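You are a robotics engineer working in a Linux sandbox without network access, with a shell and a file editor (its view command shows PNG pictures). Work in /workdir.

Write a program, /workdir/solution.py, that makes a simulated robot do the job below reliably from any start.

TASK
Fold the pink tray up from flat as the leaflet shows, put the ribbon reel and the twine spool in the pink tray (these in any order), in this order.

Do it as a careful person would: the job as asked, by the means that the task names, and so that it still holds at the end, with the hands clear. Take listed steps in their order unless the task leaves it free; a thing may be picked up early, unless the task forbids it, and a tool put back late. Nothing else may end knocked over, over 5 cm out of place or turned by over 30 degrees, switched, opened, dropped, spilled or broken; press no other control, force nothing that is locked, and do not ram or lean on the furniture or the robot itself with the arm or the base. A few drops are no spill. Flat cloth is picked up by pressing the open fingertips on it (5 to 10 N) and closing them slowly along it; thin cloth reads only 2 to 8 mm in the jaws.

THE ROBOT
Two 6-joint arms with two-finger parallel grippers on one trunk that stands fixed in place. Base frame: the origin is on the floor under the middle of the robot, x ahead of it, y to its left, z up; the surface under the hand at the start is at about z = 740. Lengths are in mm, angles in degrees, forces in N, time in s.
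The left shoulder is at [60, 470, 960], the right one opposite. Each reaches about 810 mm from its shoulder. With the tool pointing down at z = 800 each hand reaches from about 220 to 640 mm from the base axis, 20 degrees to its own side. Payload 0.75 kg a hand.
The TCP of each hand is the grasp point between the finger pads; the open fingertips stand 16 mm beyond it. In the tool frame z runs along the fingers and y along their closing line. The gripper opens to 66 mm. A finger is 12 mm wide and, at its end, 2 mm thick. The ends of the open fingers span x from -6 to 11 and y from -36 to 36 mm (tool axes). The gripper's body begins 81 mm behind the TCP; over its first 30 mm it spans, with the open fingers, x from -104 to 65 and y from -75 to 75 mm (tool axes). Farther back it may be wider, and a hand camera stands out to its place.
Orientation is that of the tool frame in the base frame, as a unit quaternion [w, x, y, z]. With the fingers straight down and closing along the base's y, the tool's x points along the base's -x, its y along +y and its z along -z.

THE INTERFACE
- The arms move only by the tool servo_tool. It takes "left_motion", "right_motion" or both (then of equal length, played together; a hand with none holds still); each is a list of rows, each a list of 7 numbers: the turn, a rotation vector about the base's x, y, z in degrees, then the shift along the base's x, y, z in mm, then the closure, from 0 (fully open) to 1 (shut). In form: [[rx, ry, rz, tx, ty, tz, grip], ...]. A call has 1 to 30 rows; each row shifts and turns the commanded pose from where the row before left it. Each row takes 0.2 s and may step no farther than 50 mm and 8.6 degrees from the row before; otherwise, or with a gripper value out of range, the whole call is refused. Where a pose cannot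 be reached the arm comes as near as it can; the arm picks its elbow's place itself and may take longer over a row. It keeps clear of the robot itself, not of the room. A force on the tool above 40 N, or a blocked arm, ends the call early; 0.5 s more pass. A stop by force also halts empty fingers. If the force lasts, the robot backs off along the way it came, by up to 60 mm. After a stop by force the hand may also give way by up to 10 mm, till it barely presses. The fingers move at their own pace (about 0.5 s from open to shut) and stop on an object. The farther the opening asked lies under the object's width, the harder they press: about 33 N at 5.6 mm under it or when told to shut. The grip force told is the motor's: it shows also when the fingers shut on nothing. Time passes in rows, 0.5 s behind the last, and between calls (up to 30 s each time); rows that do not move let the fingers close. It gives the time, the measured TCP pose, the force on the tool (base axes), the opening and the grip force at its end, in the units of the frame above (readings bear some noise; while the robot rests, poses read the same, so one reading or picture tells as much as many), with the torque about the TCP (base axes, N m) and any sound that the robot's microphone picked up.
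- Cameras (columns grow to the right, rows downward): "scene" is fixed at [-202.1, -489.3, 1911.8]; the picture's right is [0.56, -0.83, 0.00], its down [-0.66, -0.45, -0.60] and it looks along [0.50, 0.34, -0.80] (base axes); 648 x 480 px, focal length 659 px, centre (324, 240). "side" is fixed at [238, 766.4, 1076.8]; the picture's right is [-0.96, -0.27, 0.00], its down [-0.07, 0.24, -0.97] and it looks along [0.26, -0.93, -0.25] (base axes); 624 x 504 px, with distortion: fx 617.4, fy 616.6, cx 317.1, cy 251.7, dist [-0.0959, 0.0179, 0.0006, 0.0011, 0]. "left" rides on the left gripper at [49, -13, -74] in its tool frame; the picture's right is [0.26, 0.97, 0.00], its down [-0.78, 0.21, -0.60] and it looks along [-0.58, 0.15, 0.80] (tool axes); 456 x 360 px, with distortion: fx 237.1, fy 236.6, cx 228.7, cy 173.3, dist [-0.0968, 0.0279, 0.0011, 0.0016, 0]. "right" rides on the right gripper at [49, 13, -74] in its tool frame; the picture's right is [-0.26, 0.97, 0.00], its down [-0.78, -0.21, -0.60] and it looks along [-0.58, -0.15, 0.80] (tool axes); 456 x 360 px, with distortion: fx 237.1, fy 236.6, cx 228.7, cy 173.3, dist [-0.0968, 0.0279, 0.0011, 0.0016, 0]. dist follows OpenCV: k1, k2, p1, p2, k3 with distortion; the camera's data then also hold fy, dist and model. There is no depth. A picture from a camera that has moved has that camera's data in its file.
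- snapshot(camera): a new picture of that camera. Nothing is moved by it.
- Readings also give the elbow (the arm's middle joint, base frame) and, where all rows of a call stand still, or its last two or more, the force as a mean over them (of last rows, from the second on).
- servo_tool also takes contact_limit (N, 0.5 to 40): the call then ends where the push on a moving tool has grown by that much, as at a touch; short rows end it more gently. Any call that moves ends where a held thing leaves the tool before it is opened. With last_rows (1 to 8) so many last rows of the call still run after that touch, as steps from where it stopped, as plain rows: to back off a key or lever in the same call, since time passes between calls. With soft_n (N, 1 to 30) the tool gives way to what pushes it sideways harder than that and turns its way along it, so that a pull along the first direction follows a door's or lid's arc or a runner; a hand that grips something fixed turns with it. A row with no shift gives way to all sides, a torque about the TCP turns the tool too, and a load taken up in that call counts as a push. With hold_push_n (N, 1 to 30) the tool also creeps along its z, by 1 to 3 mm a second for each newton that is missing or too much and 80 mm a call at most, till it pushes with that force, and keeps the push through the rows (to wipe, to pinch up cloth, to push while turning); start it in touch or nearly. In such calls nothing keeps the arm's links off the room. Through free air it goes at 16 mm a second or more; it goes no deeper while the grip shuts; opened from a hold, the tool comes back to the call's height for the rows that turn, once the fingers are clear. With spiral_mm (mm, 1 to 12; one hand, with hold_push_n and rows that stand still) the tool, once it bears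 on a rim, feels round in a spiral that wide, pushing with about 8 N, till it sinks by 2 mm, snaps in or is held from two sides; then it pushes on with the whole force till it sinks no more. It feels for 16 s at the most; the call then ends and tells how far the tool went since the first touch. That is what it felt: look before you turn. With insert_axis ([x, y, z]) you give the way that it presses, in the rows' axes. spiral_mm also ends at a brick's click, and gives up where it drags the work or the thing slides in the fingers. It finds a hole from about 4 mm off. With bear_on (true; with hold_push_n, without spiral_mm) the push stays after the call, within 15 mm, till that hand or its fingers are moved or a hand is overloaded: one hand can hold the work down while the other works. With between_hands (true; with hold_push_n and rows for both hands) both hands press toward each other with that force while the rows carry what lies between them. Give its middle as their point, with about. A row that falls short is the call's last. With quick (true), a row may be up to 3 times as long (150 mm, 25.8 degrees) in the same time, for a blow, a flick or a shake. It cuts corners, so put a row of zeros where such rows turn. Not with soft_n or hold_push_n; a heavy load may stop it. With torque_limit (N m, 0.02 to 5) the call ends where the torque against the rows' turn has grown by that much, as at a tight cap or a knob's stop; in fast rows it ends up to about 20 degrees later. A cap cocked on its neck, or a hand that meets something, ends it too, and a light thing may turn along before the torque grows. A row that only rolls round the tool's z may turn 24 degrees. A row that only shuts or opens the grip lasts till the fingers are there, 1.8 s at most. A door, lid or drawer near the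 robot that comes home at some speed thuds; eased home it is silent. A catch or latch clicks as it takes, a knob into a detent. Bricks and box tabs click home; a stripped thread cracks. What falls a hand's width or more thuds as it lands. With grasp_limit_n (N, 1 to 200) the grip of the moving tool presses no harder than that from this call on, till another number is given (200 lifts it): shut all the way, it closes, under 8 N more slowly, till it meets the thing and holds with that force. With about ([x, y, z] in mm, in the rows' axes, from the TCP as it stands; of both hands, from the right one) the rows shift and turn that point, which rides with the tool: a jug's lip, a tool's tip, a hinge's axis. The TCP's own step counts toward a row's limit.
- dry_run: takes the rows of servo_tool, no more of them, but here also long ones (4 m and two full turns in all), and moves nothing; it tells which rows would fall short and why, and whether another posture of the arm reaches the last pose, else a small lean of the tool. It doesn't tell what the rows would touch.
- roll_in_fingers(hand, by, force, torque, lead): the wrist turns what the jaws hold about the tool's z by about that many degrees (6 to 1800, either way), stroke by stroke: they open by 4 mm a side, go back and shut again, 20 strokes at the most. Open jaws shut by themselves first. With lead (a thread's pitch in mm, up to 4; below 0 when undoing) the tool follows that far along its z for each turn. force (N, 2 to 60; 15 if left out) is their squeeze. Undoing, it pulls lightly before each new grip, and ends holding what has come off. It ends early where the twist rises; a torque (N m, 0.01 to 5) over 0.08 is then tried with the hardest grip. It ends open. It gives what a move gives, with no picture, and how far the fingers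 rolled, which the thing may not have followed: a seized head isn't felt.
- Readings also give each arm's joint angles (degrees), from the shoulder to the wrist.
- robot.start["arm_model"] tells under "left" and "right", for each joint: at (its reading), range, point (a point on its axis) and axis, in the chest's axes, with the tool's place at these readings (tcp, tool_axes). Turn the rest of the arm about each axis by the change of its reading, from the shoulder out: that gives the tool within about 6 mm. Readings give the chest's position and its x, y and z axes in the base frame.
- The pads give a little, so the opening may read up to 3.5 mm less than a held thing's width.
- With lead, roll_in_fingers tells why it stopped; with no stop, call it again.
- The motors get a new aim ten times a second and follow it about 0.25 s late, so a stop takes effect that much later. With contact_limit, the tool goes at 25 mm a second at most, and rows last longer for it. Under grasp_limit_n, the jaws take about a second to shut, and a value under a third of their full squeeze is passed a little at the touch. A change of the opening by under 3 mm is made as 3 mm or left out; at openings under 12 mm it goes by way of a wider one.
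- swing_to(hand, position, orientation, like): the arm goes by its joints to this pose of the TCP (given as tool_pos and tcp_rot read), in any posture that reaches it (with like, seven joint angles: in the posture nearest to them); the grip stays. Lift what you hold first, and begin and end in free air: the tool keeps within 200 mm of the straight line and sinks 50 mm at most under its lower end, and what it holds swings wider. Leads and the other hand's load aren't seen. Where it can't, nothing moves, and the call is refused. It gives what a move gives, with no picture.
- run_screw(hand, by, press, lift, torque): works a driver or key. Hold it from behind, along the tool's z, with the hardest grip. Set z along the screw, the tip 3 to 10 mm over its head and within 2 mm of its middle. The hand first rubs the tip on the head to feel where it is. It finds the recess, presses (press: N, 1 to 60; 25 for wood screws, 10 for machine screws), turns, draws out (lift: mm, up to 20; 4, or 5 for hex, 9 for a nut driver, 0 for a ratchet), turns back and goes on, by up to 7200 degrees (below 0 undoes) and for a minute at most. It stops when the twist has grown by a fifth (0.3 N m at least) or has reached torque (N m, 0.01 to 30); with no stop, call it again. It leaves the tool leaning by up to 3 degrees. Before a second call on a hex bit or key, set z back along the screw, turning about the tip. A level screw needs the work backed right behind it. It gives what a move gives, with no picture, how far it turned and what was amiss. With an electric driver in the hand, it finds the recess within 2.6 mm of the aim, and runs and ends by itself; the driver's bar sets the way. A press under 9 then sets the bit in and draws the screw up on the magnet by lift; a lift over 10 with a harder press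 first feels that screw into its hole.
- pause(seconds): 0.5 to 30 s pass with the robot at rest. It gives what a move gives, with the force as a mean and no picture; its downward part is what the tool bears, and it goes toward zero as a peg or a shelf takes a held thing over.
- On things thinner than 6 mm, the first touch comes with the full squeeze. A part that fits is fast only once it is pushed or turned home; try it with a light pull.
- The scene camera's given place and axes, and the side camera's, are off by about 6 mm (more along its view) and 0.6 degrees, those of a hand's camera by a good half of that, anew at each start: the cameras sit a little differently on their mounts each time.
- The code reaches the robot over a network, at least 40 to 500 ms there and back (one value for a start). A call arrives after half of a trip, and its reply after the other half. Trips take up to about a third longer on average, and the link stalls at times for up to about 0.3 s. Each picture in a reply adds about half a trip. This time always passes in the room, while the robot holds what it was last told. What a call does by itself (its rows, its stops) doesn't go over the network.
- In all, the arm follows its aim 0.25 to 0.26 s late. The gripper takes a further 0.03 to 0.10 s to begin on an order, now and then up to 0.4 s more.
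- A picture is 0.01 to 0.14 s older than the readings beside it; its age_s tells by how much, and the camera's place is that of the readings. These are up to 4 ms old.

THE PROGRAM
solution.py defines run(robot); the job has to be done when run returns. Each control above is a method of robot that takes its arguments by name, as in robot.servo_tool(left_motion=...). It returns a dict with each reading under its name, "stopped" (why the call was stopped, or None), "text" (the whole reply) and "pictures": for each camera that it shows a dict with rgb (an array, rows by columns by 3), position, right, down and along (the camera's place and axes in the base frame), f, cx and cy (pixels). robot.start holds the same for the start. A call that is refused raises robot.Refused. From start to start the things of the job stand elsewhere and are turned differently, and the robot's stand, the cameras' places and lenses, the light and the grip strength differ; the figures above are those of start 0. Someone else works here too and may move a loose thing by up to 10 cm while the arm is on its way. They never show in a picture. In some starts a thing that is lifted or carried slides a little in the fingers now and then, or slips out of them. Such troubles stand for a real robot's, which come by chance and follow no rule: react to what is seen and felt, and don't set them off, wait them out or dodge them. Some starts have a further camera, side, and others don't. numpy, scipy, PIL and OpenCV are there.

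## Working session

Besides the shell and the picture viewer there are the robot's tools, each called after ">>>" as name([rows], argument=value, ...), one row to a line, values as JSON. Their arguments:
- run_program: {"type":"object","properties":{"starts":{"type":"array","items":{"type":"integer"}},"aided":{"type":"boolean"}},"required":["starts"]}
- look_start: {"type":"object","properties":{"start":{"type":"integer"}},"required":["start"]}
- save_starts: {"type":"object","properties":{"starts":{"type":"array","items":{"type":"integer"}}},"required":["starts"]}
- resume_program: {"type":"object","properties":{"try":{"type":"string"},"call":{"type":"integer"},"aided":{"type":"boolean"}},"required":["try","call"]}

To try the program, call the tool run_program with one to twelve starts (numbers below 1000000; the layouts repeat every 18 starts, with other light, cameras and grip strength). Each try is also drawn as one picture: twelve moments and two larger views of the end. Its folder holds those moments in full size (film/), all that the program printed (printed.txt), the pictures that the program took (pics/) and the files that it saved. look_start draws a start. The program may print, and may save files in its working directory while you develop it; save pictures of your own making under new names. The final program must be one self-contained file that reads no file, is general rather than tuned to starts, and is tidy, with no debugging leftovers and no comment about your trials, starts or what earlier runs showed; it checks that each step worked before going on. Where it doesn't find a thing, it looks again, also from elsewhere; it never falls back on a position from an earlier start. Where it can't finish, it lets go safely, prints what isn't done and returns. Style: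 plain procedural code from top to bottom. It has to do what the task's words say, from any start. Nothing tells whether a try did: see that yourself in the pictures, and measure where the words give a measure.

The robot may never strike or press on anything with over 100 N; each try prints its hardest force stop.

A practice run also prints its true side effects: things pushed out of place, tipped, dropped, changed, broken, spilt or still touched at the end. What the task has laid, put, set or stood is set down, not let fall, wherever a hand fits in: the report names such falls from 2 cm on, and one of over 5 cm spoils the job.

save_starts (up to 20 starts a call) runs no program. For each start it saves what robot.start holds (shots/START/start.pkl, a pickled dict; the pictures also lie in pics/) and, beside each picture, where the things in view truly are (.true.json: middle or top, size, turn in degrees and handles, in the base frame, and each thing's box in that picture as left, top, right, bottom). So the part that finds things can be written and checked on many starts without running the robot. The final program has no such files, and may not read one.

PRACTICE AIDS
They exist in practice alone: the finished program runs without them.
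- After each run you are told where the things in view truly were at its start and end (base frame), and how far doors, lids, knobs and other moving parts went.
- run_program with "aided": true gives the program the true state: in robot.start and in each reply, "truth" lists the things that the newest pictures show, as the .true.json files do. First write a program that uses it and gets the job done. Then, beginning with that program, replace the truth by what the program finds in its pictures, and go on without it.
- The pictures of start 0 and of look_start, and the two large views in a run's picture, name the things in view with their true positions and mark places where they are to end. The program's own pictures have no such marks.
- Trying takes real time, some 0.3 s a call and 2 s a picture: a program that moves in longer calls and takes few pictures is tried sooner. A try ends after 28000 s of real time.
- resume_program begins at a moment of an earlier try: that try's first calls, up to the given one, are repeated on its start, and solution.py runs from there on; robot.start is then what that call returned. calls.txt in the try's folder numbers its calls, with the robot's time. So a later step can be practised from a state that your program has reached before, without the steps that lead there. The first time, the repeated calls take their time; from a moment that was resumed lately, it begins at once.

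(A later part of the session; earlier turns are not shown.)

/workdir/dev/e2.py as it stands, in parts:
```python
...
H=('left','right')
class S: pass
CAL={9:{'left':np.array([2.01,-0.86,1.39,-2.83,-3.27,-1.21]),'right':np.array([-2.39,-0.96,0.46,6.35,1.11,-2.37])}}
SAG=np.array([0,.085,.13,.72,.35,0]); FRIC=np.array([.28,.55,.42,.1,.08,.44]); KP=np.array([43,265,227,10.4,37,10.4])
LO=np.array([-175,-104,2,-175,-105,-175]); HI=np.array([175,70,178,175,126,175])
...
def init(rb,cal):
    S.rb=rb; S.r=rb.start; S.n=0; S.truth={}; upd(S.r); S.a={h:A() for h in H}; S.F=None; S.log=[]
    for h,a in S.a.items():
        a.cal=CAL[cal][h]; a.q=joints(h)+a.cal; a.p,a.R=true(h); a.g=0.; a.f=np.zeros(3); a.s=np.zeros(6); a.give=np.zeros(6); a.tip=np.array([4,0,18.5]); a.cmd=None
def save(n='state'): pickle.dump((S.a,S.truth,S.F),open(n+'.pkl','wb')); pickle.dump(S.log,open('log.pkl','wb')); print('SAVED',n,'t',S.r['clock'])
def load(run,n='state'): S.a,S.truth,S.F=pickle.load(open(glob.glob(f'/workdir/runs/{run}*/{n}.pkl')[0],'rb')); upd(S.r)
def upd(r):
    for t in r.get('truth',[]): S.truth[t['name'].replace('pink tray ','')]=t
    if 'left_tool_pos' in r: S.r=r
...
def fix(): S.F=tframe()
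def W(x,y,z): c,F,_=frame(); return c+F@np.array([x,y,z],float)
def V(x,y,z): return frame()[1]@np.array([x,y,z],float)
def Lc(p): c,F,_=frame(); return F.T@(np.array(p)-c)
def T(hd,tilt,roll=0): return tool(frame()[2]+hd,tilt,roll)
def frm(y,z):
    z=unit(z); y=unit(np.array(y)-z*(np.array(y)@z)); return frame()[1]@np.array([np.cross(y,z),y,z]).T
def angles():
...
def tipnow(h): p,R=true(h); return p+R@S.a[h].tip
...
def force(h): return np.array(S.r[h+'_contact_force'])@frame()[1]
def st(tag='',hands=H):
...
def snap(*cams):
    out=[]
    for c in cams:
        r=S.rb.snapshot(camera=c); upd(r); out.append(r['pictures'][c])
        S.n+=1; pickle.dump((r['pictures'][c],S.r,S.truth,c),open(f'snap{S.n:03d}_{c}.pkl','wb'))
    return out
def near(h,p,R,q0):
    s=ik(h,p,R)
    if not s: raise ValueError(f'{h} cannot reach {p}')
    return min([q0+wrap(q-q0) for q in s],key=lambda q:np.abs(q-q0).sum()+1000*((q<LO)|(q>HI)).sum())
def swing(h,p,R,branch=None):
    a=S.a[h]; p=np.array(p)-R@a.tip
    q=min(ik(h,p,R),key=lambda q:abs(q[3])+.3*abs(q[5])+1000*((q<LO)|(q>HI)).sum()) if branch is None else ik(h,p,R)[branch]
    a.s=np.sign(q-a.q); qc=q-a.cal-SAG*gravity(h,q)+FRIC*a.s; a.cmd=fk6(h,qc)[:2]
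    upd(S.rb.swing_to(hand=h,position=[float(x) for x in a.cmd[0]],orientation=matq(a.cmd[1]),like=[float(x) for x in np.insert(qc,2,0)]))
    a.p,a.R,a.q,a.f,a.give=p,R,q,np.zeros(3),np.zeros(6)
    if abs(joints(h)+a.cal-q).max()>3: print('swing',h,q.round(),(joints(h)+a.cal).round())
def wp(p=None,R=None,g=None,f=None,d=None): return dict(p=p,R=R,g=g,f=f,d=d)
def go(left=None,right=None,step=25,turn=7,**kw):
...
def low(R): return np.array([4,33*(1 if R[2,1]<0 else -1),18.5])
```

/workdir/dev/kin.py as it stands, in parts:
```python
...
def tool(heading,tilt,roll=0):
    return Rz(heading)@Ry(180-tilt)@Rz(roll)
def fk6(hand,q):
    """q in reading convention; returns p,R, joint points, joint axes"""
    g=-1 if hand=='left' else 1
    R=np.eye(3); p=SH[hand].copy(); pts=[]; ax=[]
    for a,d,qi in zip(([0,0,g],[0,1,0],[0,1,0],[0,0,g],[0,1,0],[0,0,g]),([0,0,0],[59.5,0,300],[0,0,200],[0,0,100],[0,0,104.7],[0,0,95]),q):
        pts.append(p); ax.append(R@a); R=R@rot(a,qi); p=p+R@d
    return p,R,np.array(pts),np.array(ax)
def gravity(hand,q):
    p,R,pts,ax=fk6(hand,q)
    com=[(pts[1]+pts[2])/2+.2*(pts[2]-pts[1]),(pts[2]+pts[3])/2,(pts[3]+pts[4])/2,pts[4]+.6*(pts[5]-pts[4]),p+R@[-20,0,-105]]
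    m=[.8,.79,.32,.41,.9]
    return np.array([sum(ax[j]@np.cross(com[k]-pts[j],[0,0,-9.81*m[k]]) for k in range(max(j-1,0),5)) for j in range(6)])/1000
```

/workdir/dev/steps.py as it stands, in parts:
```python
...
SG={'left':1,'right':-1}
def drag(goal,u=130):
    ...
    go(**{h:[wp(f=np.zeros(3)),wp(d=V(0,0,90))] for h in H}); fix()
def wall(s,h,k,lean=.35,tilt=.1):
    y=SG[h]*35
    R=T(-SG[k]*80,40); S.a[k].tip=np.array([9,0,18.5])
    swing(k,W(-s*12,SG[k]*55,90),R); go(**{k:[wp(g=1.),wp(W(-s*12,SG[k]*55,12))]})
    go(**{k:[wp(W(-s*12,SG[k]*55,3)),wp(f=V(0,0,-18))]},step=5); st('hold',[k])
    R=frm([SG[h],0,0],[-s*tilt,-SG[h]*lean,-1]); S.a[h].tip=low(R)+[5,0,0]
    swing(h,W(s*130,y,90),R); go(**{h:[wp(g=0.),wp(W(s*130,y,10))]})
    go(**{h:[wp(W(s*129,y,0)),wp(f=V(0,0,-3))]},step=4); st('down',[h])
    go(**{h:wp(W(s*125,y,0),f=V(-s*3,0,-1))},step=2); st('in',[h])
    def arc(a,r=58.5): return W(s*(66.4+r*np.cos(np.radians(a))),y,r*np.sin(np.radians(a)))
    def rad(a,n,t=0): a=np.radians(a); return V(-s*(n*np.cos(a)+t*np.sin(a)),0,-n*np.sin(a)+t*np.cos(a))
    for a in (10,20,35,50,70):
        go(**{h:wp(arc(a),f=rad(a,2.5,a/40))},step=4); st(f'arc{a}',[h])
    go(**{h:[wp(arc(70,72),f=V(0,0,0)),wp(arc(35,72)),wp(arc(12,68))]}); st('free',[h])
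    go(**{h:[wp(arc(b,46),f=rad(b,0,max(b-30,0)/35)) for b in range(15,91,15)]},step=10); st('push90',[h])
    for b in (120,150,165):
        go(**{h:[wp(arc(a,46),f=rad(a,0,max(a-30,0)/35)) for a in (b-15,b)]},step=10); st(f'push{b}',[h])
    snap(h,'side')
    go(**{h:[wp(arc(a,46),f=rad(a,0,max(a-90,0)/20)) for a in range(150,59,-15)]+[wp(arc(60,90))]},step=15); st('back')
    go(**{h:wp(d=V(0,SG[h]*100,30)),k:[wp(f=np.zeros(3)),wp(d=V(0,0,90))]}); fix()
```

>>> run_program(starts=[9], aided=true)

```text
start 9: the program ran to its end; ended at 81 s after 49 calls; force stops 0; side effects: none; picture: runs/016_start9/film.png
truly, at the start (base frame, mm): pink tray middle [352.0, 71.0, 741.0], turned -97.0 degrees; ribbon reel middle [463.0, 372.0, 750.0], turned -128.0 degrees; pink tray inside top [356.0, 70.0, 743.0], turned -97.0 degrees; twine spool middle [458.0, -329.0, 755.0], turned 75.0 degrees; pink tray right inner wall middle [326.0, -129.0, 741.0], turned to 0.0 degrees (shut 90.0, open 0.0); pink tray right wall top middle [330.0, -97.0, 741.0], turned to 0.0 degrees (shut 90.0, open 0.0); pink tray right outer wall middle [334.0, -65.0, 741.0], turned to 0.0 degrees (shut 90.0, open 0.0); pink tray right back ear middle [428.0, -75.0, 741.0], turned to 0.0 degrees (shut 90.0, open 0.0); pink tray right front ear middle [241.0, -50.0, 741.0], turned to 0.0 degrees (shut 90.0, open 0.0); pink tray left outer wall middle [370.0, 207.0, 741.0], turned to 0.0 degrees (shut 90.0, open 0.0); pink tray left front ear middle [276.0, 217.0, 741.0], turned to 0.0 degrees (shut 90.0, open 0.0); pink tray front wall middle [257.0, 83.0, 741.0], turned to 0.0 degrees (shut 90.0, open 0.0); pink tray back wall middle [447.0, 59.0, 741.0], turned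 to 0.0 degrees (shut 90.0, open 0.0); pink tray left wall top middle [374.0, 239.0, 741.0], turned to 0.0 degrees (shut 90.0, open 0.0); pink tray left inner wall middle [378.0, 271.0, 741.0], turned to 0.0 degrees (shut 90.0, open 0.0); pink tray left back ear middle [463.0, 192.0, 741.0], turned to 0.0 degrees (shut 90.0, open 0.0)
truly, at the end (base frame, mm): pink tray middle [366.0, -5.0, 741.0], turned -93.0 degrees; ribbon reel middle [463.0, 372.0, 750.0], turned -128.0 degrees; pink tray inside top [370.0, -5.0, 743.0], turned -93.0 degrees; twine spool middle [458.0, -329.0, 755.0], turned 75.0 degrees; pink tray left outer wall middle [373.0, 133.0, 742.0], turned to 0.1 degrees (shut 90.0, open 0.0); pink tray right front ear middle [266.0, -135.0, 742.0], turned to 0.0 degrees (shut 90.0, open 0.0); pink tray back wall middle [462.0, -9.0, 742.0], turned to 0.4 degrees (shut 90.0, open 0.0); pink tray left back ear middle [467.0, 125.0, 742.0], turned to 0.0 degrees (shut 90.0, open 0.0); pink tray right outer wall middle [360.0, -142.0, 742.0], turned to 0.0 degrees (shut 90.0, open 0.0); pink tray left wall top middle [375.0, 165.0, 742.0], turned to 0.0 degrees (shut 90.0, open 0.0); pink tray right wall top middle [358.0, -174.0, 742.0], turned to 0.1 degrees (shut 90.0, open 0.0); pink tray front wall middle [271.0, 0.0, 742.0], turned to 0.0 degrees (shut 90.0, open 0.0); pink tray left front ear middle [279.0, 134.0, 742.0], turned to 0.0 degrees (shut 90.0, open 0.0); pink tray right inner wall middle [357.0, -206.0, 742.0], turned to 0.0 degrees (shut 90.0, open 0.0); pink tray left inner wall middle [376.0, 197.0, 742.0], turned to -0.0 degrees (shut 90.0, open 0.0); pink tray right back ear middle [454.0, -144.0, 742.0], turned to 0.0 degrees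 (shut 90.0, open 0.0)
truly, parts that move: pink tray right inner wall turns from 90 (shut) to 0 (open) degrees: 0 at the start, 0 to 0 on the way, 0 at the end; pink tray right wall top turns from 90 (shut) to 0 (open) degrees: 0 at the start, 0 to 0.1 on the way, 0.1 at the end; pink tray right outer wall turns from 90 (shut) to 0 (open) degrees: 0 at the start, 0 to 0 on the way, 0 at the end; pink tray right back ear turns from 90 (shut) to 0 (open) degrees: 0 at the start, 0 to 0 on the way, 0 at the end; pink tray right front ear turns from 90 (shut) to 0 (open) degrees: 0 at the start, 0 to 0 on the way, 0 at the end; pink tray left outer wall turns from 90 (shut) to 0 (open) degrees: 0 at the start, 0 to 0.1 on the way, 0.1 at the end; pink tray left front ear turns from 90 (shut) to 0 (open) degrees: 0 at the start, 0 to 0 on the way, 0 at the end; pink tray front wall turns from 90 (shut) to 0 (open) degrees: 0 at the start, 0 to 0 on the way, 0 at the end
dragged t11 @370,-5,741 y-91 |l [12 39 3] e[-0.9 -2.3 0.1] F[-6 6 6] |r [45 -216 4] e[0.3 0.8 1 ] F[1 6 4]
SAVED a t 12.3
hold t18 @370,-5,741 y-91 |l [-12 57 2] e[0.3 1.5 -1.3] F[4 -4 20]
down t23 @370,-5,741 y-91 |r [131 -35 2] e[1.5 -0.4 2.4] F[-2 -2 6]
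in t24 @370,-5,741 y-91 |r [126 -34 3] e[1.3 0.6 2.9] F[16 6 -2]
arc10 t26 @368,-5,741 y-92 f=3 |r [123 -36 5] e[-1.3 -1.1 -4.8] F[13 9 -5]
arc20 t27 @367,-5,741 y-93 |r [101 -22 13] e[-20.8 13.2 -6.9] F[9 9 -5]
arc35 t29 @367,-5,741 y-93 |r [97 -25 27] e[-17.3 9.7 -7 ] F[9 8 -3]
arc50 t30 @367,-5,741 y-93 |r [86 -26 37] e[-18 9.5 -8 ] F[10 9 -3]
arc70 t32 @367,-5,741 y-93 |r [69 -27 47] e[-17.3 7.9 -8 ] F[8 9 -3]
free t34 @367,-5,741 y-93 |r [132 -33 17] e[-0.5 1.6 2.7] F[-10 -7 3]
push90 t37 @367,-5,741 y-93 |r [55 -30 41] e[-11.6 5.4 -5.2] F[8 7 -4]
push120 t38 @367,-5,741 y-93 |r [28 -29 33] e[-15.1 5.7 -7.1] F[7 8 -4]
push150 t40 @367,-5,741 y-93 |r [15 -33 17] e[-11.1 2.3 -6 ] F[2 1 4]
push165 t41 @367,-5,741 y-93 |r [14 -35 7] e[-7.9 -0 -4.9] F[2 1 3]
back t44 @367,-5,741 y-93 |l [-14 57 1] e[-2 1.9 -1.9] F[0 -2 22] |r [113 -34 80] e[1.2 0.7 2.1] F[-9 -8 2]
hold t52 @367,-5,741 y-93 |l [14 58 2] e[2.2 3.1 -1.1] F[2 -4 22]
TEXT ["right hand out of reach, approached as far as the arm can: row 5 (row 5: the arm would meet the robot's body; short by 7.0 mm and 0.0 degrees)"]
down t57 @367,-5,741 y-93 |r [-130 -39 3] e[-0.8 -3.7 3.2] F[1 2 3]
in t58 @367,-5,741 y-93 |r [-106 -38 8] e[18.9 -3.2 8 ] F[-2 -3 1]
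arc10 t59 @367,-5,741 y-93 |r [-108 -39 15] e[15.8 -3.6 4.5] F[1 -0 -5]
arc20 t60 @367,-5,741 y-93 |r [-106 -39 24] e[15 -3.6 4 ] F[-0 0 -5]
arc35 t62 @367,-5,741 y-93 |r [-100 -40 38] e[14.4 -4.8 4.1] F[-1 0 -5]
arc50 t64 @367,-5,741 y-93 |r [-89 -41 48] e[14.9 -6 2.8] F[-2 1 -6]
arc70 t65 @367,-5,741 y-93 |r [-72 -41 59] e[14.9 -6.2 3.8] F[-4 -5 -0]
free t67 @367,-5,741 y-93 |r [-133 -35 21] e[0.2 -0.3 7.2] F[0 0 3]
push90 t70 @367,-5,741 y-93 |r [-54 -39 54] e[12.1 -3.6 8.2] F[-5 -6 2]
push120 t72 @367,-5,741 y-93 |r [-28 -42 47] e[15.1 -6.7 7.3] F[-4 -7 2]
push150 t74 @367,-5,741 y-93 |r [-15 -42 28] e[11.6 -7 4.9] F[-6 -7 3]
push165 t75 @367,-5,741 y-93 |r [-15 -42 15] e[6.9 -7.1 3.3] F[-6 -6 3]
back t78 @367,-5,741 y-93 |l [14 59 2] e[1.7 3.8 -1.4] F[2 -3 21] |r [-111 -35 84] e[0.7 -0.2 5.8] F[5 7 -2]
SAVED state t 80.8
```

```bash
cd /workdir; cat > tmp/kp.py <<'EOF'
import sys; sys.path.insert(0,'dev')
from e2 import *
np.set_printoptions(precision=2,suppress=True,linewidth=200)
log=pickle.load(open(glob.glob(f'runs/{sys.argv[1]}*/log.pkl')[0],'rb'))
for h in H:
    E=[];Tq=[]
    for i,(a,r) in enumerate(log):
        cmd,qd,give,s,f,tip,cal=a[h]
        if cmd is None: continue
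        q=np.delete(r[h+'_joint angles'],2); qc=near(h,*cmd,q); p,R,pts,ax=fk6(h,q)
        tau=np.cross(ax,p-pts)@np.array(r[h+'_contact_force'])/1000+ax@np.array(r[h+'_ft_torque'])
        e=q-qc-SAG*gravity(h,q)
        if r['clock']<50:
            E.append(e);Tq.append(tau)
            if h=='right': print(r['clock'],'q',q.round(),'dq',q+cal-qd,'give',give,'s',s.round(),'tau',tau)
    E=np.array(E);Tq=np.array(Tq)
    for j in range(6):
        A=np.c_[np.radians(E[:,j]),np.ones(len(E))]; x=np.linalg.lstsq(A,Tq[:,j],rcond=None)[0]; print(h,j,x,(A@x-Tq[:,j]).std().round(2),Tq[:,j].std().round(2))
EOF
python3 tmp/kp.py 016 | sed 's/  */ /g'
```

```text
left 0 [30.77 0.07] 0.27 0.28
left 1 [234.63 -0.23] 0.92 5.15
left 2 [246.36 0.38] 0.45 3.44
left 3 [43.55 -0.07] 0.2 0.54
left 4 [65.52 0.42] 0.28 0.53
left 5 [ 1.3 -0.05] 0.04 0.04
6.2 q [ 58. 36. 100. -1. 24. -10.] dq [ 0.09 0.07 -0.04 -0.81 0.07 0.62] give [0. 0. 0. 0. 0. 0.] s [ 1. 1. 1. 1. -1. -1.] tau [-0.18 -1.37 -0.83 -0.02 -0.2 0.03]
7.5 q [ 58. 37. 100. 0. 23. -12.] dq [ 0.09 -0.04 -0.02 0.19 0.05 -0.56] give [ 0. 0.32 0.21 -0.1 0.3 -0. ] s [ 1. 1. 1. -1. 1. -1.] tau [-0.29 -3.17 -2.11 0. -0.61 0.06]
10.7 q [ 44. 31. 112. 18. 21. -48.] dq [ 0.21 -0.12 -0.07 -0.87 -0.08 0.17] give [-0.73 0.32 0.27 -0.99 0.25 -0.04] s [-1. -1. 1. 1. 1. -1.] tau [ 1.34 -2.69 -3.15 0.47 -0.86 0.07]
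12.3 q [ 44. 20. 109. 10. 34. -38.] dq [ 0.21 0.35 -0.31 0.2 0.07 -0.21] give [0. 0. 0. 0. 0. 0.] s [ 1. -1. -1. -1. 1. 1.] tau [ 0.14 1.72 1.4 -0.09 0.35 -0.06]
16.0 q [ 44. 19. 109. 10. 34. -38.] dq [ 0.21 0.25 -0.41 0.1 0.27 -0.11] give [0. 0. 0. 0. 0. 0.] s [ 1. -1. -1. -1. 1. 1.] tau [-0.48 2. 0.98 -0.25 -0.03 -0.07]
17.7 q [ 44. 19. 109. 10. 34. -38.] dq [ 0.21 0.25 -0.41 0.1 0.27 -0.11] give [0. 0. 0. 0. 0. 0.] s [ 1. -1. -1. -1. 1. 1.] tau [-0.17 1.66 0.74 -0.14 -0.04 -0.07]
21.8 q [ 43. 57. 56. 14. 59. -56.] dq [-0.01 0.01 -0.03 -0.02 0.12 -0.02] give [0. 0. 0. 0. 0. 0.] s [-1. 1. 1. 1. -1. -1.] tau [-0.11 -1.2 -0.57 0.03 0.03 0.04]
23.2 q [ 43. 58. 56. 15. 58. -57.] dq [-0.07 -0.25 0.04 -0.16 -0.05 0.11] give [ 0. 0.4 0.25 -0.6 0.2 0.17] s [ 0. 1. 1. -1. 1. 1.] tau [ 0.2 -3.21 -1.19 0.1 0.18 -0.16]
24.5 q [ 43. 57. 57. 16. 57. -56.] dq [-0.25 -0.05 -0.4 0.7 0.33 0.55] give [1.74 0.24 0.27 1.47 0.94 0.2 ] s [ 1. -1. 1. 1. 0. 1.] tau [-4.4 -2.46 -4.66 -1. -3.39 -0.11]
25.7 q [ 43. 57. 58. 16. 58. -56.] dq [-0.31 0.59 -0.18 1.1 0.25 0.42] give [1.45 0.11 0.17 1.38 0.74 0.13] s [-1. -1. 1. -1. 1. 1.] tau [-2.39 -0.24 -3.51 -0.39 -3.18 -0.1 ]
27.1 q [ 45. 56. 59. 16. 59. -56.] dq [ 1.9 0.74 -0.15 1.04 0.87 0.4 ] give [1.46 0.13 0.19 1.37 0.76 0.15] s [ 1. -1. 1. -1. 1. 1.] tau [-0.93 0.04 -2.81 -0.24 -2.56 -0.15]
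28.6 q [ 45. 53. 61. 16. 59. -55.] dq [ 1.41 0.74 -0.12 1.17 0.92 0.37] give [1.48 0.17 0.21 1.35 0.78 0.17] s [ 1. -1. 1. -1. 1. 1.] tau [-1.07 -0.46 -3.07 -0.06 -2.55 -0.07]
30.1 q [ 46. 50. 64. 16. 59. -55.] dq [1.47 0.75 0.08 1.2 0.74 0.25] give [1.48 0.21 0.25 1.3 0.81 0.19] s [ 1. -1. 1. -1. -1. 1.] tau [-1.17 -0.84 -3.62 -0.18 -2.69 -0.15]
31.9 q [ 47. 47. 69. 16. 57. -54.] dq [1.36 0.7 0.18 1.19 0.72 0.35] give [1.45 0.28 0.3 1.16 0.83 0.22] s [ 1. -1. 1. -1. -1. 1.] tau [-0.34 0.08 -2.63 -0.01 -2.06 -0.14]
33.6 q [ 43. 57. 54. 14. 60. -56.] dq [ 0.19 -0.11 -0.32 -0.25 0.34 0.18] give [0. 0. 0. 0. 0. 0.] s [-1. 1. -1. 1. -1. -1.] tau [1.8 0.73 2.89 0.29 2.47 0.06]
37.0 q [ 48. 45. 75. 16. 53. -54.] dq [0.89 0.46 0.18 1.09 0.33 0.16] give [0.99 0.04 0.11 0.98 0.49 0.08] s [ 1. -1. 1. 1. -1. 1.] tau [-1.36 0.5 -2.48 -0.27 -2.13 -0.14]
38.5 q [ 51. 43. 80. 17. 49. -53.] dq [1.19 0.71 0.04 1.16 0.69 0.51] give [1.29 0.21 0.24 1.03 0.72 0.18] s [ 1. -1. 1. 1. -1. 1.] tau [-0.78 0.43 -2.4 -0.15 -1.84 -0.08]
40.0 q [ 52. 42. 84. 18. 45. -54.] dq [ 0.81 0.52 0.19 0.62 0.62 -0.2 ] give [0.99 0.4 0.33 0.45 0.69 0.25] s [ 1. 1. 1. 1. -1. -1.] tau [-0.42 -2.15 -1.66 0.11 -0.41 0.07]
41.2 q [ 52. 43. 85. 18. 44. -55.] dq [ 0.4 0.4 0.19 0.55 0.71 -0.5 ] give [ 0.58 0.46 0.34 -0.03 0.54 0.26] s [ 1. 1. 1. 1. -1. -1.] tau [-0.6 -1.7 -1.3 -0.01 -0.36 0.03]
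44.5 q [ 44. 48. 61. 14. 63. -53.] dq [ 0. -0.29 0.21 0.02 -0.5 0.09] give [0. 0. 0. 0. 0. 0.] s [-1. 1. -1. -1. 1. 1.] tau [ 1.05 0.55 2.79 0.07 2.2 -0.07]
47.2 q [ 35. 33. 82. 16. 60. -65.] dq [-0.15 0.1 0.19 0.24 -0.19 -0.25] give [0. 0. 0. 0. 0. 0.] s [-1. -1. 1. 1. -1. -1.] tau [-0.36 -0. -2.73 0.15 -1.96 0.05]
right 0 [97.35 -0.13] 0.53 1.25
right 1 [62.84 -0.83] 1.26 1.54
right 2 [269.94 0.54] 0.93 2.06
right 3 [18.88 -0.06] 0.25 0.28
right 4 [86.65 -0.81] 1.51 1.57
right 5 [ 6.87 -0.03] 0.06 0.08
```

```bash
cd /workdir; sed -i 's/KP=np.array(\[43,265,227,10.4,37,10.4\])/KP=np.array([100,250,240,25,60,10.4])/' dev/e2.py; cat > solution.py <<'EOF'
import sys; sys.path.insert(0,'/workdir/dev')
from steps import *
def run(robot):
    init(robot,9); load('016','a'); fix(); s=1; h='right'; k='left'
    R=T(-SG[k]*80,45); S.a[k].tip=np.array([9,0,18.5])
    swing(k,W(10,0,90),R); go(**{k:[wp(g=1.),wp(W(10,0,12))]})
    go(**{k:[wp(W(10,0,3)),wp(f=V(0,0,-18))]},step=5); st('hold',[k])
    y=-90
    for tilt,lean,n in ((.1,0,3),(.1,0,6),(-.15,0,4),(.3,.2,4),(.1,.35,4),(0,0,4)):
        fix()
        R=frm([SG[h],0,0],[-s*tilt,-SG[h]*lean,-1]); S.a[h].tip=np.array([9 if lean else 4,33*np.sign(R[:,1]@V(s,0,0)),18.5])
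        swing(h,W(s*130,y,50),R); go(**{h:[wp(g=0.),wp(W(s*130,y,10))]})
        go(**{h:[wp(W(s*129,y,0)),wp(f=V(0,0,-3))]},step=4); z0=Lc(tipnow(h))[2]
        go(**{h:wp(W(s*125,y,0),f=V(-s*n,0,-1))},step=2); z1=Lc(tipnow(h))[2]; f1=force(h); a0=angles()['f']
        go(**{h:wp(W(s*124,y,12),f=V(-s*n,0,0))},step=6); z2=Lc(tipnow(h))[2]; a1=angles()['f']; f2=force(h)
        upd(robot.pause(seconds=2)); z3=Lc(tipnow(h))[2]; a2=angles()['f']
        print(tilt,lean,n,np.array([z0,z1,z2,z3]),a0,a1,a2,f1,f2)
        go(**{h:[wp(d=V(8,0,0),f=np.zeros(3)),wp(d=V(0,0,30))]}); st('',[])
    save()
EOF
sed -n 1,7p runs/016_start9/calls.txt
```

```text
1 2.2 s swing_to
2 4.1 s swing_to
3 6.2 s servo_tool
4 7.5 s servo_tool
5 10.7 s servo_tool
6 12.3 s servo_tool
7 14.2 s swing_to
```

>>> resume_program(try="016_start9", call=6, aided=true)

```text
start 9: the program ran to its end; ended at 82 s after 45 calls; force stops 0; side effects: ct box is still touched; picture: runs/017_start9/film.png
truly, at the start (base frame, mm): pink tray middle [352.0, 71.0, 741.0], turned -97.0 degrees; ribbon reel middle [463.0, 372.0, 750.0], turned -128.0 degrees; pink tray inside top [356.0, 70.0, 743.0], turned -97.0 degrees; twine spool middle [458.0, -329.0, 755.0], turned 75.0 degrees; pink tray right inner wall middle [326.0, -129.0, 741.0], turned to 0.0 degrees (shut 90.0, open 0.0); pink tray right wall top middle [330.0, -97.0, 741.0], turned to 0.0 degrees (shut 90.0, open 0.0); pink tray right outer wall middle [334.0, -65.0, 741.0], turned to 0.0 degrees (shut 90.0, open 0.0); pink tray right back ear middle [428.0, -75.0, 741.0], turned to 0.0 degrees (shut 90.0, open 0.0); pink tray right front ear middle [241.0, -50.0, 741.0], turned to 0.0 degrees (shut 90.0, open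 0.0); pink tray left outer wall middle [370.0, 207.0, 741.0], turned to 0.0 degrees (shut 90.0, open 0.0); pink tray left front ear middle [276.0, 217.0, 741.0], turned to 0.0 degrees (shut 90.0, open 0.0); pink tray front wall middle [257.0, 83.0, 741.0], turned to 0.0 degrees (shut 90.0, open 0.0); pink tray back wall middle [447.0, 59.0, 741.0], turned to 0.0 degrees (shut 90.0, open 0.0); pink tray left wall top middle [374.0, 239.0, 741.0], turned to 0.0 degrees (shut 90.0, open 0.0); pink tray left inner wall middle [378.0, 271.0, 741.0], turned to 0.0 degrees (shut 90.0, open 0.0); pink tray left back ear middle [463.0, 192.0, 741.0], turned to 0.0 degrees (shut 90.0, open 0.0)
truly, at the end (base frame, mm): pink tray middle [366.0, -6.0, 741.0], turned -94.0 degrees; ribbon reel middle [463.0, 372.0, 750.0], turned -128.0 degrees; pink tray inside top [370.0, -7.0, 743.0], turned -94.0 degrees; twine spool middle [458.0, -329.0, 755.0], turned 75.0 degrees; pink tray right back ear middle [450.0, -148.0, 742.0], turned to 0.0 degrees (shut 90.0, open 0.0); pink tray back wall middle [461.0, -13.0, 741.0], turned to -0.0 degrees (shut 90.0, open 0.0); pink tray front wall middle [271.0, 1.0, 742.0], turned to 0.0 degrees (shut 90.0, open 0.0); pink tray right outer wall middle [356.0, -144.0, 742.0], turned to 0.0 degrees (shut 90.0, open 0.0); pink tray left outer wall middle [376.0, 131.0, 742.0], turned to 0.2 degrees (shut 90.0, open 0.0); pink tray right wall top middle [354.0, -176.0, 742.0], turned to 0.1 degrees (shut 90.0, open 0.0); pink tray left back ear middle [470.0, 121.0, 742.0], turned to 0.0 degrees (shut 90.0, open 0.0); pink tray right inner wall middle [351.0, -208.0, 742.0], turned to 0.0 degrees (shut 90.0, open 0.0); pink tray left front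 ear middle [282.0, 135.0, 742.0], turned to 0.1 degrees (shut 90.0, open 0.0); pink tray left wall top middle [379.0, 163.0, 742.0], turned to 0.0 degrees (shut 90.0, open 0.0); pink tray right front ear middle [262.0, -134.0, 742.0], turned to 0.0 degrees (shut 90.0, open 0.0); pink tray left inner wall middle [381.0, 195.0, 742.0], turned to -0.0 degrees (shut 90.0, open 0.0)
truly, parts that move: pink tray right inner wall turns from 90 (shut) to 0 (open) degrees: 0 at the start, 0 to 0 on the way, 0 at the end; pink tray right wall top turns from 90 (shut) to 0 (open) degrees: 0 at the start, 0 to 0.1 on the way, 0.1 at the end; pink tray right outer wall turns from 90 (shut) to 0 (open) degrees: 0 at the start, 0 to 0 on the way, 0 at the end; pink tray right back ear turns from 90 (shut) to 0 (open) degrees: 0 at the start, 0 to 0 on the way, 0 at the end; pink tray right front ear turns from 90 (shut) to 0 (open) degrees: 0 at the start, 0 to 0 on the way, 0 at the end; pink tray left outer wall turns from 90 (shut) to 0 (open) degrees: 0 at the start, 0 to 0.2 on the way, 0.2 at the end; pink tray left front ear turns from 90 (shut) to 0 (open) degrees: 0 at the start, 0 to 0.1 on the way, 0.1 at the end; pink tray front wall turns from 90 (shut) to 0 (open) degrees: 0 at the start, 0 to 0 on the way, 0 at the end
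hold t18 @370,-6,741 y-91 |l [10 1 2] e[0 1.1 -1 ] F[0 1 20]
0.1 0 3 [1.8 2.3 6.2 7.2] 0.0 4.0 4.5 [ 5.5  2.3 -0.7] [11.9  9.  -6.5]
 t29 @369,-6,741 y-92 f=1
0.1 0 6 [1.9 2.3 5.2 5.2] 0.6 3.6 4.1 [14.8  6.7  0.8] [14.6  7.3 -5.8]
 t40 @367,-6,741 y-93 f=1
-0.15 0 4 [14.8 14.4 13.5 13.4] 0.6 0.6 0.6 [ 5.8  0.  11.8] [ 9.8  6.8 -0.3]
 t50 @367,-6,741 y-93 f=1
0.3 0.2 4 [3.2 3.3 6.8 7.7] 0.6 4.7 5.1 [13.7  7.4  0.1] [14.6  7.8 -6.4]
 t60 @367,-6,741 y-94 
0.1 0.35 4 [2.3 2.3 7.5 7.3] 0.4 5.0 5.2 [ 8.9  3.8 -0.2] [11.4  6.8 -6.4]
 t71 @366,-6,741 y-94 
0 0 4 [5.2 4.5 4.2 5.1] 0.4 -0.0 -0.0 [10.2  6.1  3.7] [ 6.3  6.4 -4.6]
 t82 @366,-6,741 y-94 
SAVED state t 81.6
```

```bash
cd /workdir; cat > solution.py <<'EOF'
import sys; sys.path.insert(0,'/workdir/dev')
from steps import *
def run(robot):
    init(robot,9); fix(); rng=np.random.default_rng(2)
    for h,k in (H,H[::-1]):
        s=SG[h]; swing(k,np.array([300,-s*400,950]),tool(0,0)); swing(h,np.array([350,s*100,830]),tool(-s*60,10)); go(**{h:wp(g=1.)})
        n=0
        while n<14:
            p=np.array([rng.uniform(290,490),s*rng.uniform(-40,200),rng.uniform(790,830)]); R=tool(-s*rng.uniform(30,110),rng.uniform(-5,18))@Rz(rng.uniform(-40,40))
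            q=ik(h,p-R@S.a[h].tip,R)
            if not q or q[0][2]<38 or q[0][4]<20: continue
            n+=1; go(**{h:wp(p,R)}); go(**{h:wp(d=np.array([0,0,-20.]))}); go(**{h:wp(d=np.array([0,0,20.]))})
        for y,lean in ((50,10),(120,30),(-20,30)):
            go(**{h:[wp(W(0,s*y,30),T(-s*70,lean)),wp(W(0,s*y,3)),wp(f=V(0,0,-10)),wp(f=V(0,0,-20))]})
            for f in ((4,0),(-4,0),(0,4),(0,-4)): go(**{h:wp(f=V(*f,-20))})
            go(**{h:[wp(f=np.zeros(3)),wp(d=V(0,0,50))]})
    save()
EOF
```

```text
(no output)
```

>>> run_program(starts=[9], aided=true)

```text
start 9: the program ran to its end; ended at 174 s after 126 calls; force stops 0; side effects: none; picture: runs/018_start9/film.png
truly, at the start (base frame, mm): pink tray middle [352.0, 71.0, 741.0], turned -97.0 degrees; ribbon reel middle [463.0, 372.0, 750.0], turned -128.0 degrees; pink tray inside top [356.0, 70.0, 743.0], turned -97.0 degrees; twine spool middle [458.0, -329.0, 755.0], turned 75.0 degrees; pink tray right inner wall middle [326.0, -129.0, 741.0], turned to 0.0 degrees (shut 90.0, open 0.0); pink tray right wall top middle [330.0, -97.0, 741.0], turned to 0.0 degrees (shut 90.0, open 0.0); pink tray right outer wall middle [334.0, -65.0, 741.0], turned to 0.0 degrees (shut 90.0, open 0.0); pink tray right back ear middle [428.0, -75.0, 741.0], turned to 0.0 degrees (shut 90.0, open 0.0); pink tray right front ear middle [241.0, -50.0, 741.0], turned to 0.0 degrees (shut 90.0, open 0.0); pink tray left outer wall middle [370.0, 207.0, 741.0], turned to 0.0 degrees (shut 90.0, open 0.0); pink tray left front ear middle [276.0, 217.0, 741.0], turned to 0.0 degrees (shut 90.0, open 0.0); pink tray front wall middle [257.0, 83.0, 741.0], turned to 0.0 degrees (shut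 90.0, open 0.0); pink tray back wall middle [447.0, 59.0, 741.0], turned to 0.0 degrees (shut 90.0, open 0.0); pink tray left wall top middle [374.0, 239.0, 741.0], turned to 0.0 degrees (shut 90.0, open 0.0); pink tray left inner wall middle [378.0, 271.0, 741.0], turned to 0.0 degrees (shut 90.0, open 0.0); pink tray left back ear middle [463.0, 192.0, 741.0], turned to 0.0 degrees (shut 90.0, open 0.0)
truly, at the end (base frame, mm): pink tray middle [355.0, 70.0, 741.0], turned -97.0 degrees; ribbon reel middle [463.0, 372.0, 750.0], turned -128.0 degrees; pink tray inside top [359.0, 70.0, 743.0], turned -97.0 degrees; twine spool middle [458.0, -329.0, 755.0], turned 75.0 degrees; pink tray front wall middle [260.0, 82.0, 742.0], turned to 0.0 degrees (shut 90.0, open 0.0); pink tray back wall middle [450.0, 58.0, 742.0], turned to 0.0 degrees (shut 90.0, open 0.0); pink tray left outer wall middle [372.0, 207.0, 742.0], turned to 0.0 degrees (shut 90.0, open 0.0); pink tray left front ear middle [278.0, 216.0, 742.0], turned to 0.0 degrees (shut 90.0, open 0.0); pink tray left wall top middle [376.0, 239.0, 742.0], turned to 0.1 degrees (shut 90.0, open 0.0); pink tray right outer wall middle [337.0, -66.0, 742.0], turned to 0.0 degrees (shut 90.0, open 0.0); pink tray left back ear middle [465.0, 192.0, 742.0], turned to 0.0 degrees (shut 90.0, open 0.0); pink tray right front ear middle [244.0, -51.0, 742.0], turned to 0.0 degrees (shut 90.0, open 0.0); pink tray right back ear middle [431.0, -75.0, 742.0], turned to 0.0 degrees (shut 90.0, open 0.0); pink tray left inner wall middle [380.0, 271.0, 742.0], turned to -0.0 degrees (shut 90.0, open 0.0); pink tray right wall top middle [333.0, -98.0, 742.0], turned to 0.0 degrees (shut 90.0, open 0.0); pink tray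 right inner wall middle [329.0, -130.0, 742.0], turned to -0.0 degrees (shut 90.0, open 0.0)
truly, parts that move: pink tray right inner wall turns from 90 (shut) to 0 (open) degrees: 0 at the start, 0 to 0 on the way, -0 at the end; pink tray right wall top turns from 90 (shut) to 0 (open) degrees: 0 at the start, 0 to 0 on the way, 0 at the end; pink tray right outer wall turns from 90 (shut) to 0 (open) degrees: 0 at the start, 0 to 0 on the way, 0 at the end; pink tray right back ear turns from 90 (shut) to 0 (open) degrees: 0 at the start, 0 to 0 on the way, 0 at the end; pink tray right front ear turns from 90 (shut) to 0 (open) degrees: 0 at the start, 0 to 0 on the way, 0 at the end; pink tray left outer wall turns from 90 (shut) to 0 (open) degrees: 0 at the start, 0 to 0 on the way, 0 at the end; pink tray left front ear turns from 90 (shut) to 0 (open) degrees: 0 at the start, 0 to 0 on the way, 0 at the end; pink tray front wall turns from 90 (shut) to 0 (open) degrees: 0 at the start, 0 to 0 on the way, 0 at the end
WARN joints left [  32.    22.9  124.4   64.2   23.1 -103.1] [ 38.   23.1 117.8  36.3  24.9 -70.3]
SAVED state t 174.2
```

```bash
cd /workdir; cat > tmp/kp2.py <<'EOF'
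import sys; sys.path.insert(0,'dev')
from e2 import *
from scipy.optimize import least_squares
np.set_printoptions(precision=2,suppress=True,linewidth=200)
log=pickle.load(open(glob.glob(f'runs/018*/log.pkl')[0],'rb'))
D=[]
for h in H:
    prev=None
    for i,(a,r) in enumerate(log):
        cmd,qd,give,s,f,tip,cal=a[h]
        if cmd is None or (prev is not None and np.allclose(prev,cmd[0])): continue
        prev=cmd[0]
        q=np.delete(r[h+'_joint angles'],2); qc=near(h,*cmd,q); p,R,pts,ax=fk6(h,q+cal)
        J=np.cross(ax,p+R@tip-pts)/1000
        D.append((q-qc,gravity(h,q),s,f,J,ax,r[h+'_contact_force'],r[h+'_ft_torque'],h=='left',np.cross(ax,p-pts)/1000))
E,G,s,f,J,ax,F,Tq,L,J0=[np.array(x) for x in zip(*D)]
free=(abs(f).sum(1)==0)
def res(x,m):
    e=E[m]-(x[:6]*G[m]+x[6:12]-(x[12:18]+x[18:24]*abs(G[m]))*s[m])
    return np.c_[np.einsum('nj,nji->ni',np.radians(e),J[m])*1000,np.einsum('nj,nji->ni',e,ax[m])*2]
x0=np.r_[SAG,np.zeros(6),FRIC,np.zeros(6)]; print(res(x0,free).std(0))
pr=np.r_[9,.1,.1,.1,.1,9, 90,1,90,90,90,90, np.ones(6)*.1, 90,.1,.1,90,90,90]
o=least_squares(lambda x:np.r_[res(x,free).ravel(),(x-x0)*pr*10],x0,loss='soft_l1'); x=o.x; print(x.reshape(4,6)*1000,res(x,free).std(0)); print(G[:,1].min(),G[:,1].max())
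for hh in (0,1): print(hh,res(x,free&(L==hh)).mean(0))
e=np.radians(E-(x[:6]*G+x[6:12]))
def fr(k,lam):
    tau=e*k; A=np.einsum('nji,njk->nik',J0,J0)+lam*np.eye(3)
    return np.linalg.solve(A,np.einsum('nji,nj->ni',J0,tau)[...,None])[...,0]-F
o=least_squares(lambda k:fr(k,0).ravel(),KP); print('force only',o.x,fr(o.x,0).std(0),F.std(0))
def fr2(k):
    tau=e*k[:6]; B=np.concatenate([J0,ax*k[6]],2); A=np.einsum('nji,njk->nik',B,B)+k[7]**2*np.eye(6)
    w=np.linalg.solve(A,np.einsum('nji,nj->ni',B,tau)[...,None])[...,0]; return np.c_[w[:,:3]-F,(w[:,3:]*k[6]-Tq)*5]
o=least_squares(lambda k:fr2(k).ravel(),np.r_[KP,.1,.02]); print('wrench',o.x,fr2(o.x).std(0),Tq.std(0)*5)
for i in np.where(~free)[0][:15]: print(f[i],F[i],Tq[i])
EOF
python3 tmp/kp2.py | sed 's/  */ /g'
```

```text
[1.11 0.84 2.31 0.44 0.41 0.47]
[[ 0. 106.47 130.57 410.18 115.59 -0. ]
 [ 0.19 -91.34 -0.01 0.03 0.01 -0.01]
 [180.84 237.68 347.49 107.85 150.48 353.34]
 [ 0. 46.14 16.02 0. 0.01 -0. ]] [0.84 0.7 0.95 0.31 0.27 0.37]
4.496070040310691 13.987007820778658
0 [-0.24 0.27 0.21 -0.01 -0.11 0.01]
1 [-0.2 -0.03 -0.32 0.05 -0.05 -0.1 ]
force only [ 83.85 184.74 195.95 32.31 67.56 10.4 ] [1.65 2.02 3.08] [3.76 4.24 9.81]
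wrench [ 29.15 113.18 85.62 -10.18 -1.91 15.75 0. 0. ] [2.49 2.93 4.25 1.04 0.99 0.61] [0.45 0.59 0.49]
[ 0. 0. -20.] [-1.5 2.5 25.4] [ 0.04 -0.07 0. ]
[ 3.97 -0.49 -20. ] [-9.7 3.6 16.2] [-0.04 -0.03 0.17]
[ -3.97 0.49 -20. ] [ 4.7 1. 23.4] [ 0.09 -0.22 -0.2 ]
[ 0.49 3.97 -20. ] [-5.1 -1.3 23.9] [-0.07 -0.07 0.22]
[ -0.49 -3.97 -20. ] [-1.7 8.7 15.9] [ 0.27 0.03 -0.23]
[ 0. 0. -20.] [ 0. -0.6 25.8] [ 0.02 0.04 -0.01]
[ 3.97 -0.49 -20. ] [-7.9 0.4 16.9] [ 0.11 -0.06 0.04]
[ -3.97 0.49 -20. ] [ 3.4 0.3 24.1] [ 0.08 -0.29 -0.09]
[ 0.49 3.97 -20. ] [-1.3 -5.3 15.2] [-0.13 0.09 0.06]
[ -0.49 -3.97 -20. ] [-1.4 5.8 16.4] [ 0.27 -0.21 -0.09]
[ 0. 0. -20.] [-0.7 -0.7 22.9] [-0.05 -0.37 0.12]
[ 3.97 -0.49 -20. ] [-5.9 1.4 16.2] [ 0.03 -0.08 -0.04]
[ -3.97 0.49 -20. ] [ 3.9 -1. 22.6] [ 0.01 -0.49 -0.09]
[ 0.49 3.97 -20. ] [-2.3 -1.7 24.1] [ 0.02 -0.06 0.03]
[ -0.49 -3.97 -20. ] [-0.4 6.5 19.2] [ 0.15 -0.17 0.15]
```

```bash
cd /workdir; python3 - <<'EOF'
s=open('dev/e2.py').read()
import re
s=re.sub(r"SAG=np.array.*\n","KP=np.array([85,210,210,30,65,10.4])\ndef trail(h,q,s):\n    G=gravity(h,q); return np.array([0,.106,.13,.45,.15,0])*G-[0,.09,0,0,0,0]-(np.array([.23,.24,.35,.1,.11,.39])+np.array([0,.046,.016,0,0,0])*abs(G))*s\n",s,1)
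s=s.replace("-SAG*gravity(h,q)+FRIC*a.s","-trail(h,q,a.s)")
open('dev/e2.py','w').write(s)
s=open('dev/steps.py').read()
s=s[:s.index('def wall')]+'''def wall(s,h,k,lean=.2,tilt=.12):
    y=SG[h]*70
    R=T(-SG[k]*80,45); S.a[k].tip=np.array([9,0,18.5])
    swing(k,W(-s*12,SG[k]*25,90),R); go(**{k:[wp(g=1.),wp(W(-s*12,SG[k]*25,12))]})
    go(**{k:[wp(W(-s*12,SG[k]*25,3)),wp(f=V(0,0,-18))]},step=5); st('hold',[k])
    R=frm([SG[h],0,0],[-s*tilt,-SG[h]*lean,-1]); S.a[h].tip=low(R)+[5,0,0]
    swing(h,W(s*130,y,90),R); go(**{h:[wp(g=0.),wp(W(s*130,y,10))]})
    go(**{h:[wp(W(s*129,y,0)),wp(f=V(0,0,-3))]},step=4); st('down',[h])
    go(**{h:wp(W(s*125,y,0),f=V(-s*4,0,-1))},step=2); st('in',[h])
    def arc(a,r=58.5): return W(s*(66.4+r*np.cos(np.radians(a))),y,r*np.sin(np.radians(a)))
    def rad(a,n,t=0): a=np.radians(a); return V(-s*(n*np.cos(a)+t*np.sin(a)),0,-n*np.sin(a)+t*np.cos(a))
    for a in (10,20,35,50,70):
        go(**{h:wp(arc(a),f=rad(a,4,a/40))},step=6); st(f'arc{a}',[h])
    go(**{h:[wp(arc(70,72),f=V(0,0,0)),wp(arc(35,72)),wp(arc(12,68))]}); st('free',[h])
    go(**{h:[wp(arc(b,46),f=rad(b,0,max(b-30,0)/30)) for b in range(15,91,15)]},step=10); st('push90',[h])
    for b in (120,150,165):
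        go(**{h:[wp(arc(a,46),f=rad(a,0,max(a-30,0)/30)) for a in (b-15,b)]},step=10); st(f'push{b}',[h])
    snap(h,'side')
    go(**{h:[wp(arc(a,46),f=rad(a,0,max(a-90,0)/20)) for a in range(150,59,-15)]+[wp(arc(60,90))]},step=15); st('back')
    go(**{h:wp(d=V(0,SG[h]*100,30)),k:[wp(f=np.zeros(3)),wp(d=V(0,0,90))]}); fix()
'''
open('dev/steps.py','w').write(s)
EOF
cat > solution.py <<'EOF'
import sys; sys.path.insert(0,'/workdir/dev')
from steps import *
def run(robot):
    init(robot,9)
    drag(np.array([390,-40,740.]))
    save('a')
    wall(1,'right','left')
    wall(-1,'right','left')
    snap('side')
    save()
EOF
```

```text
<stdin>:3: DeprecationWarning: 'count' is passed as positional argument
```

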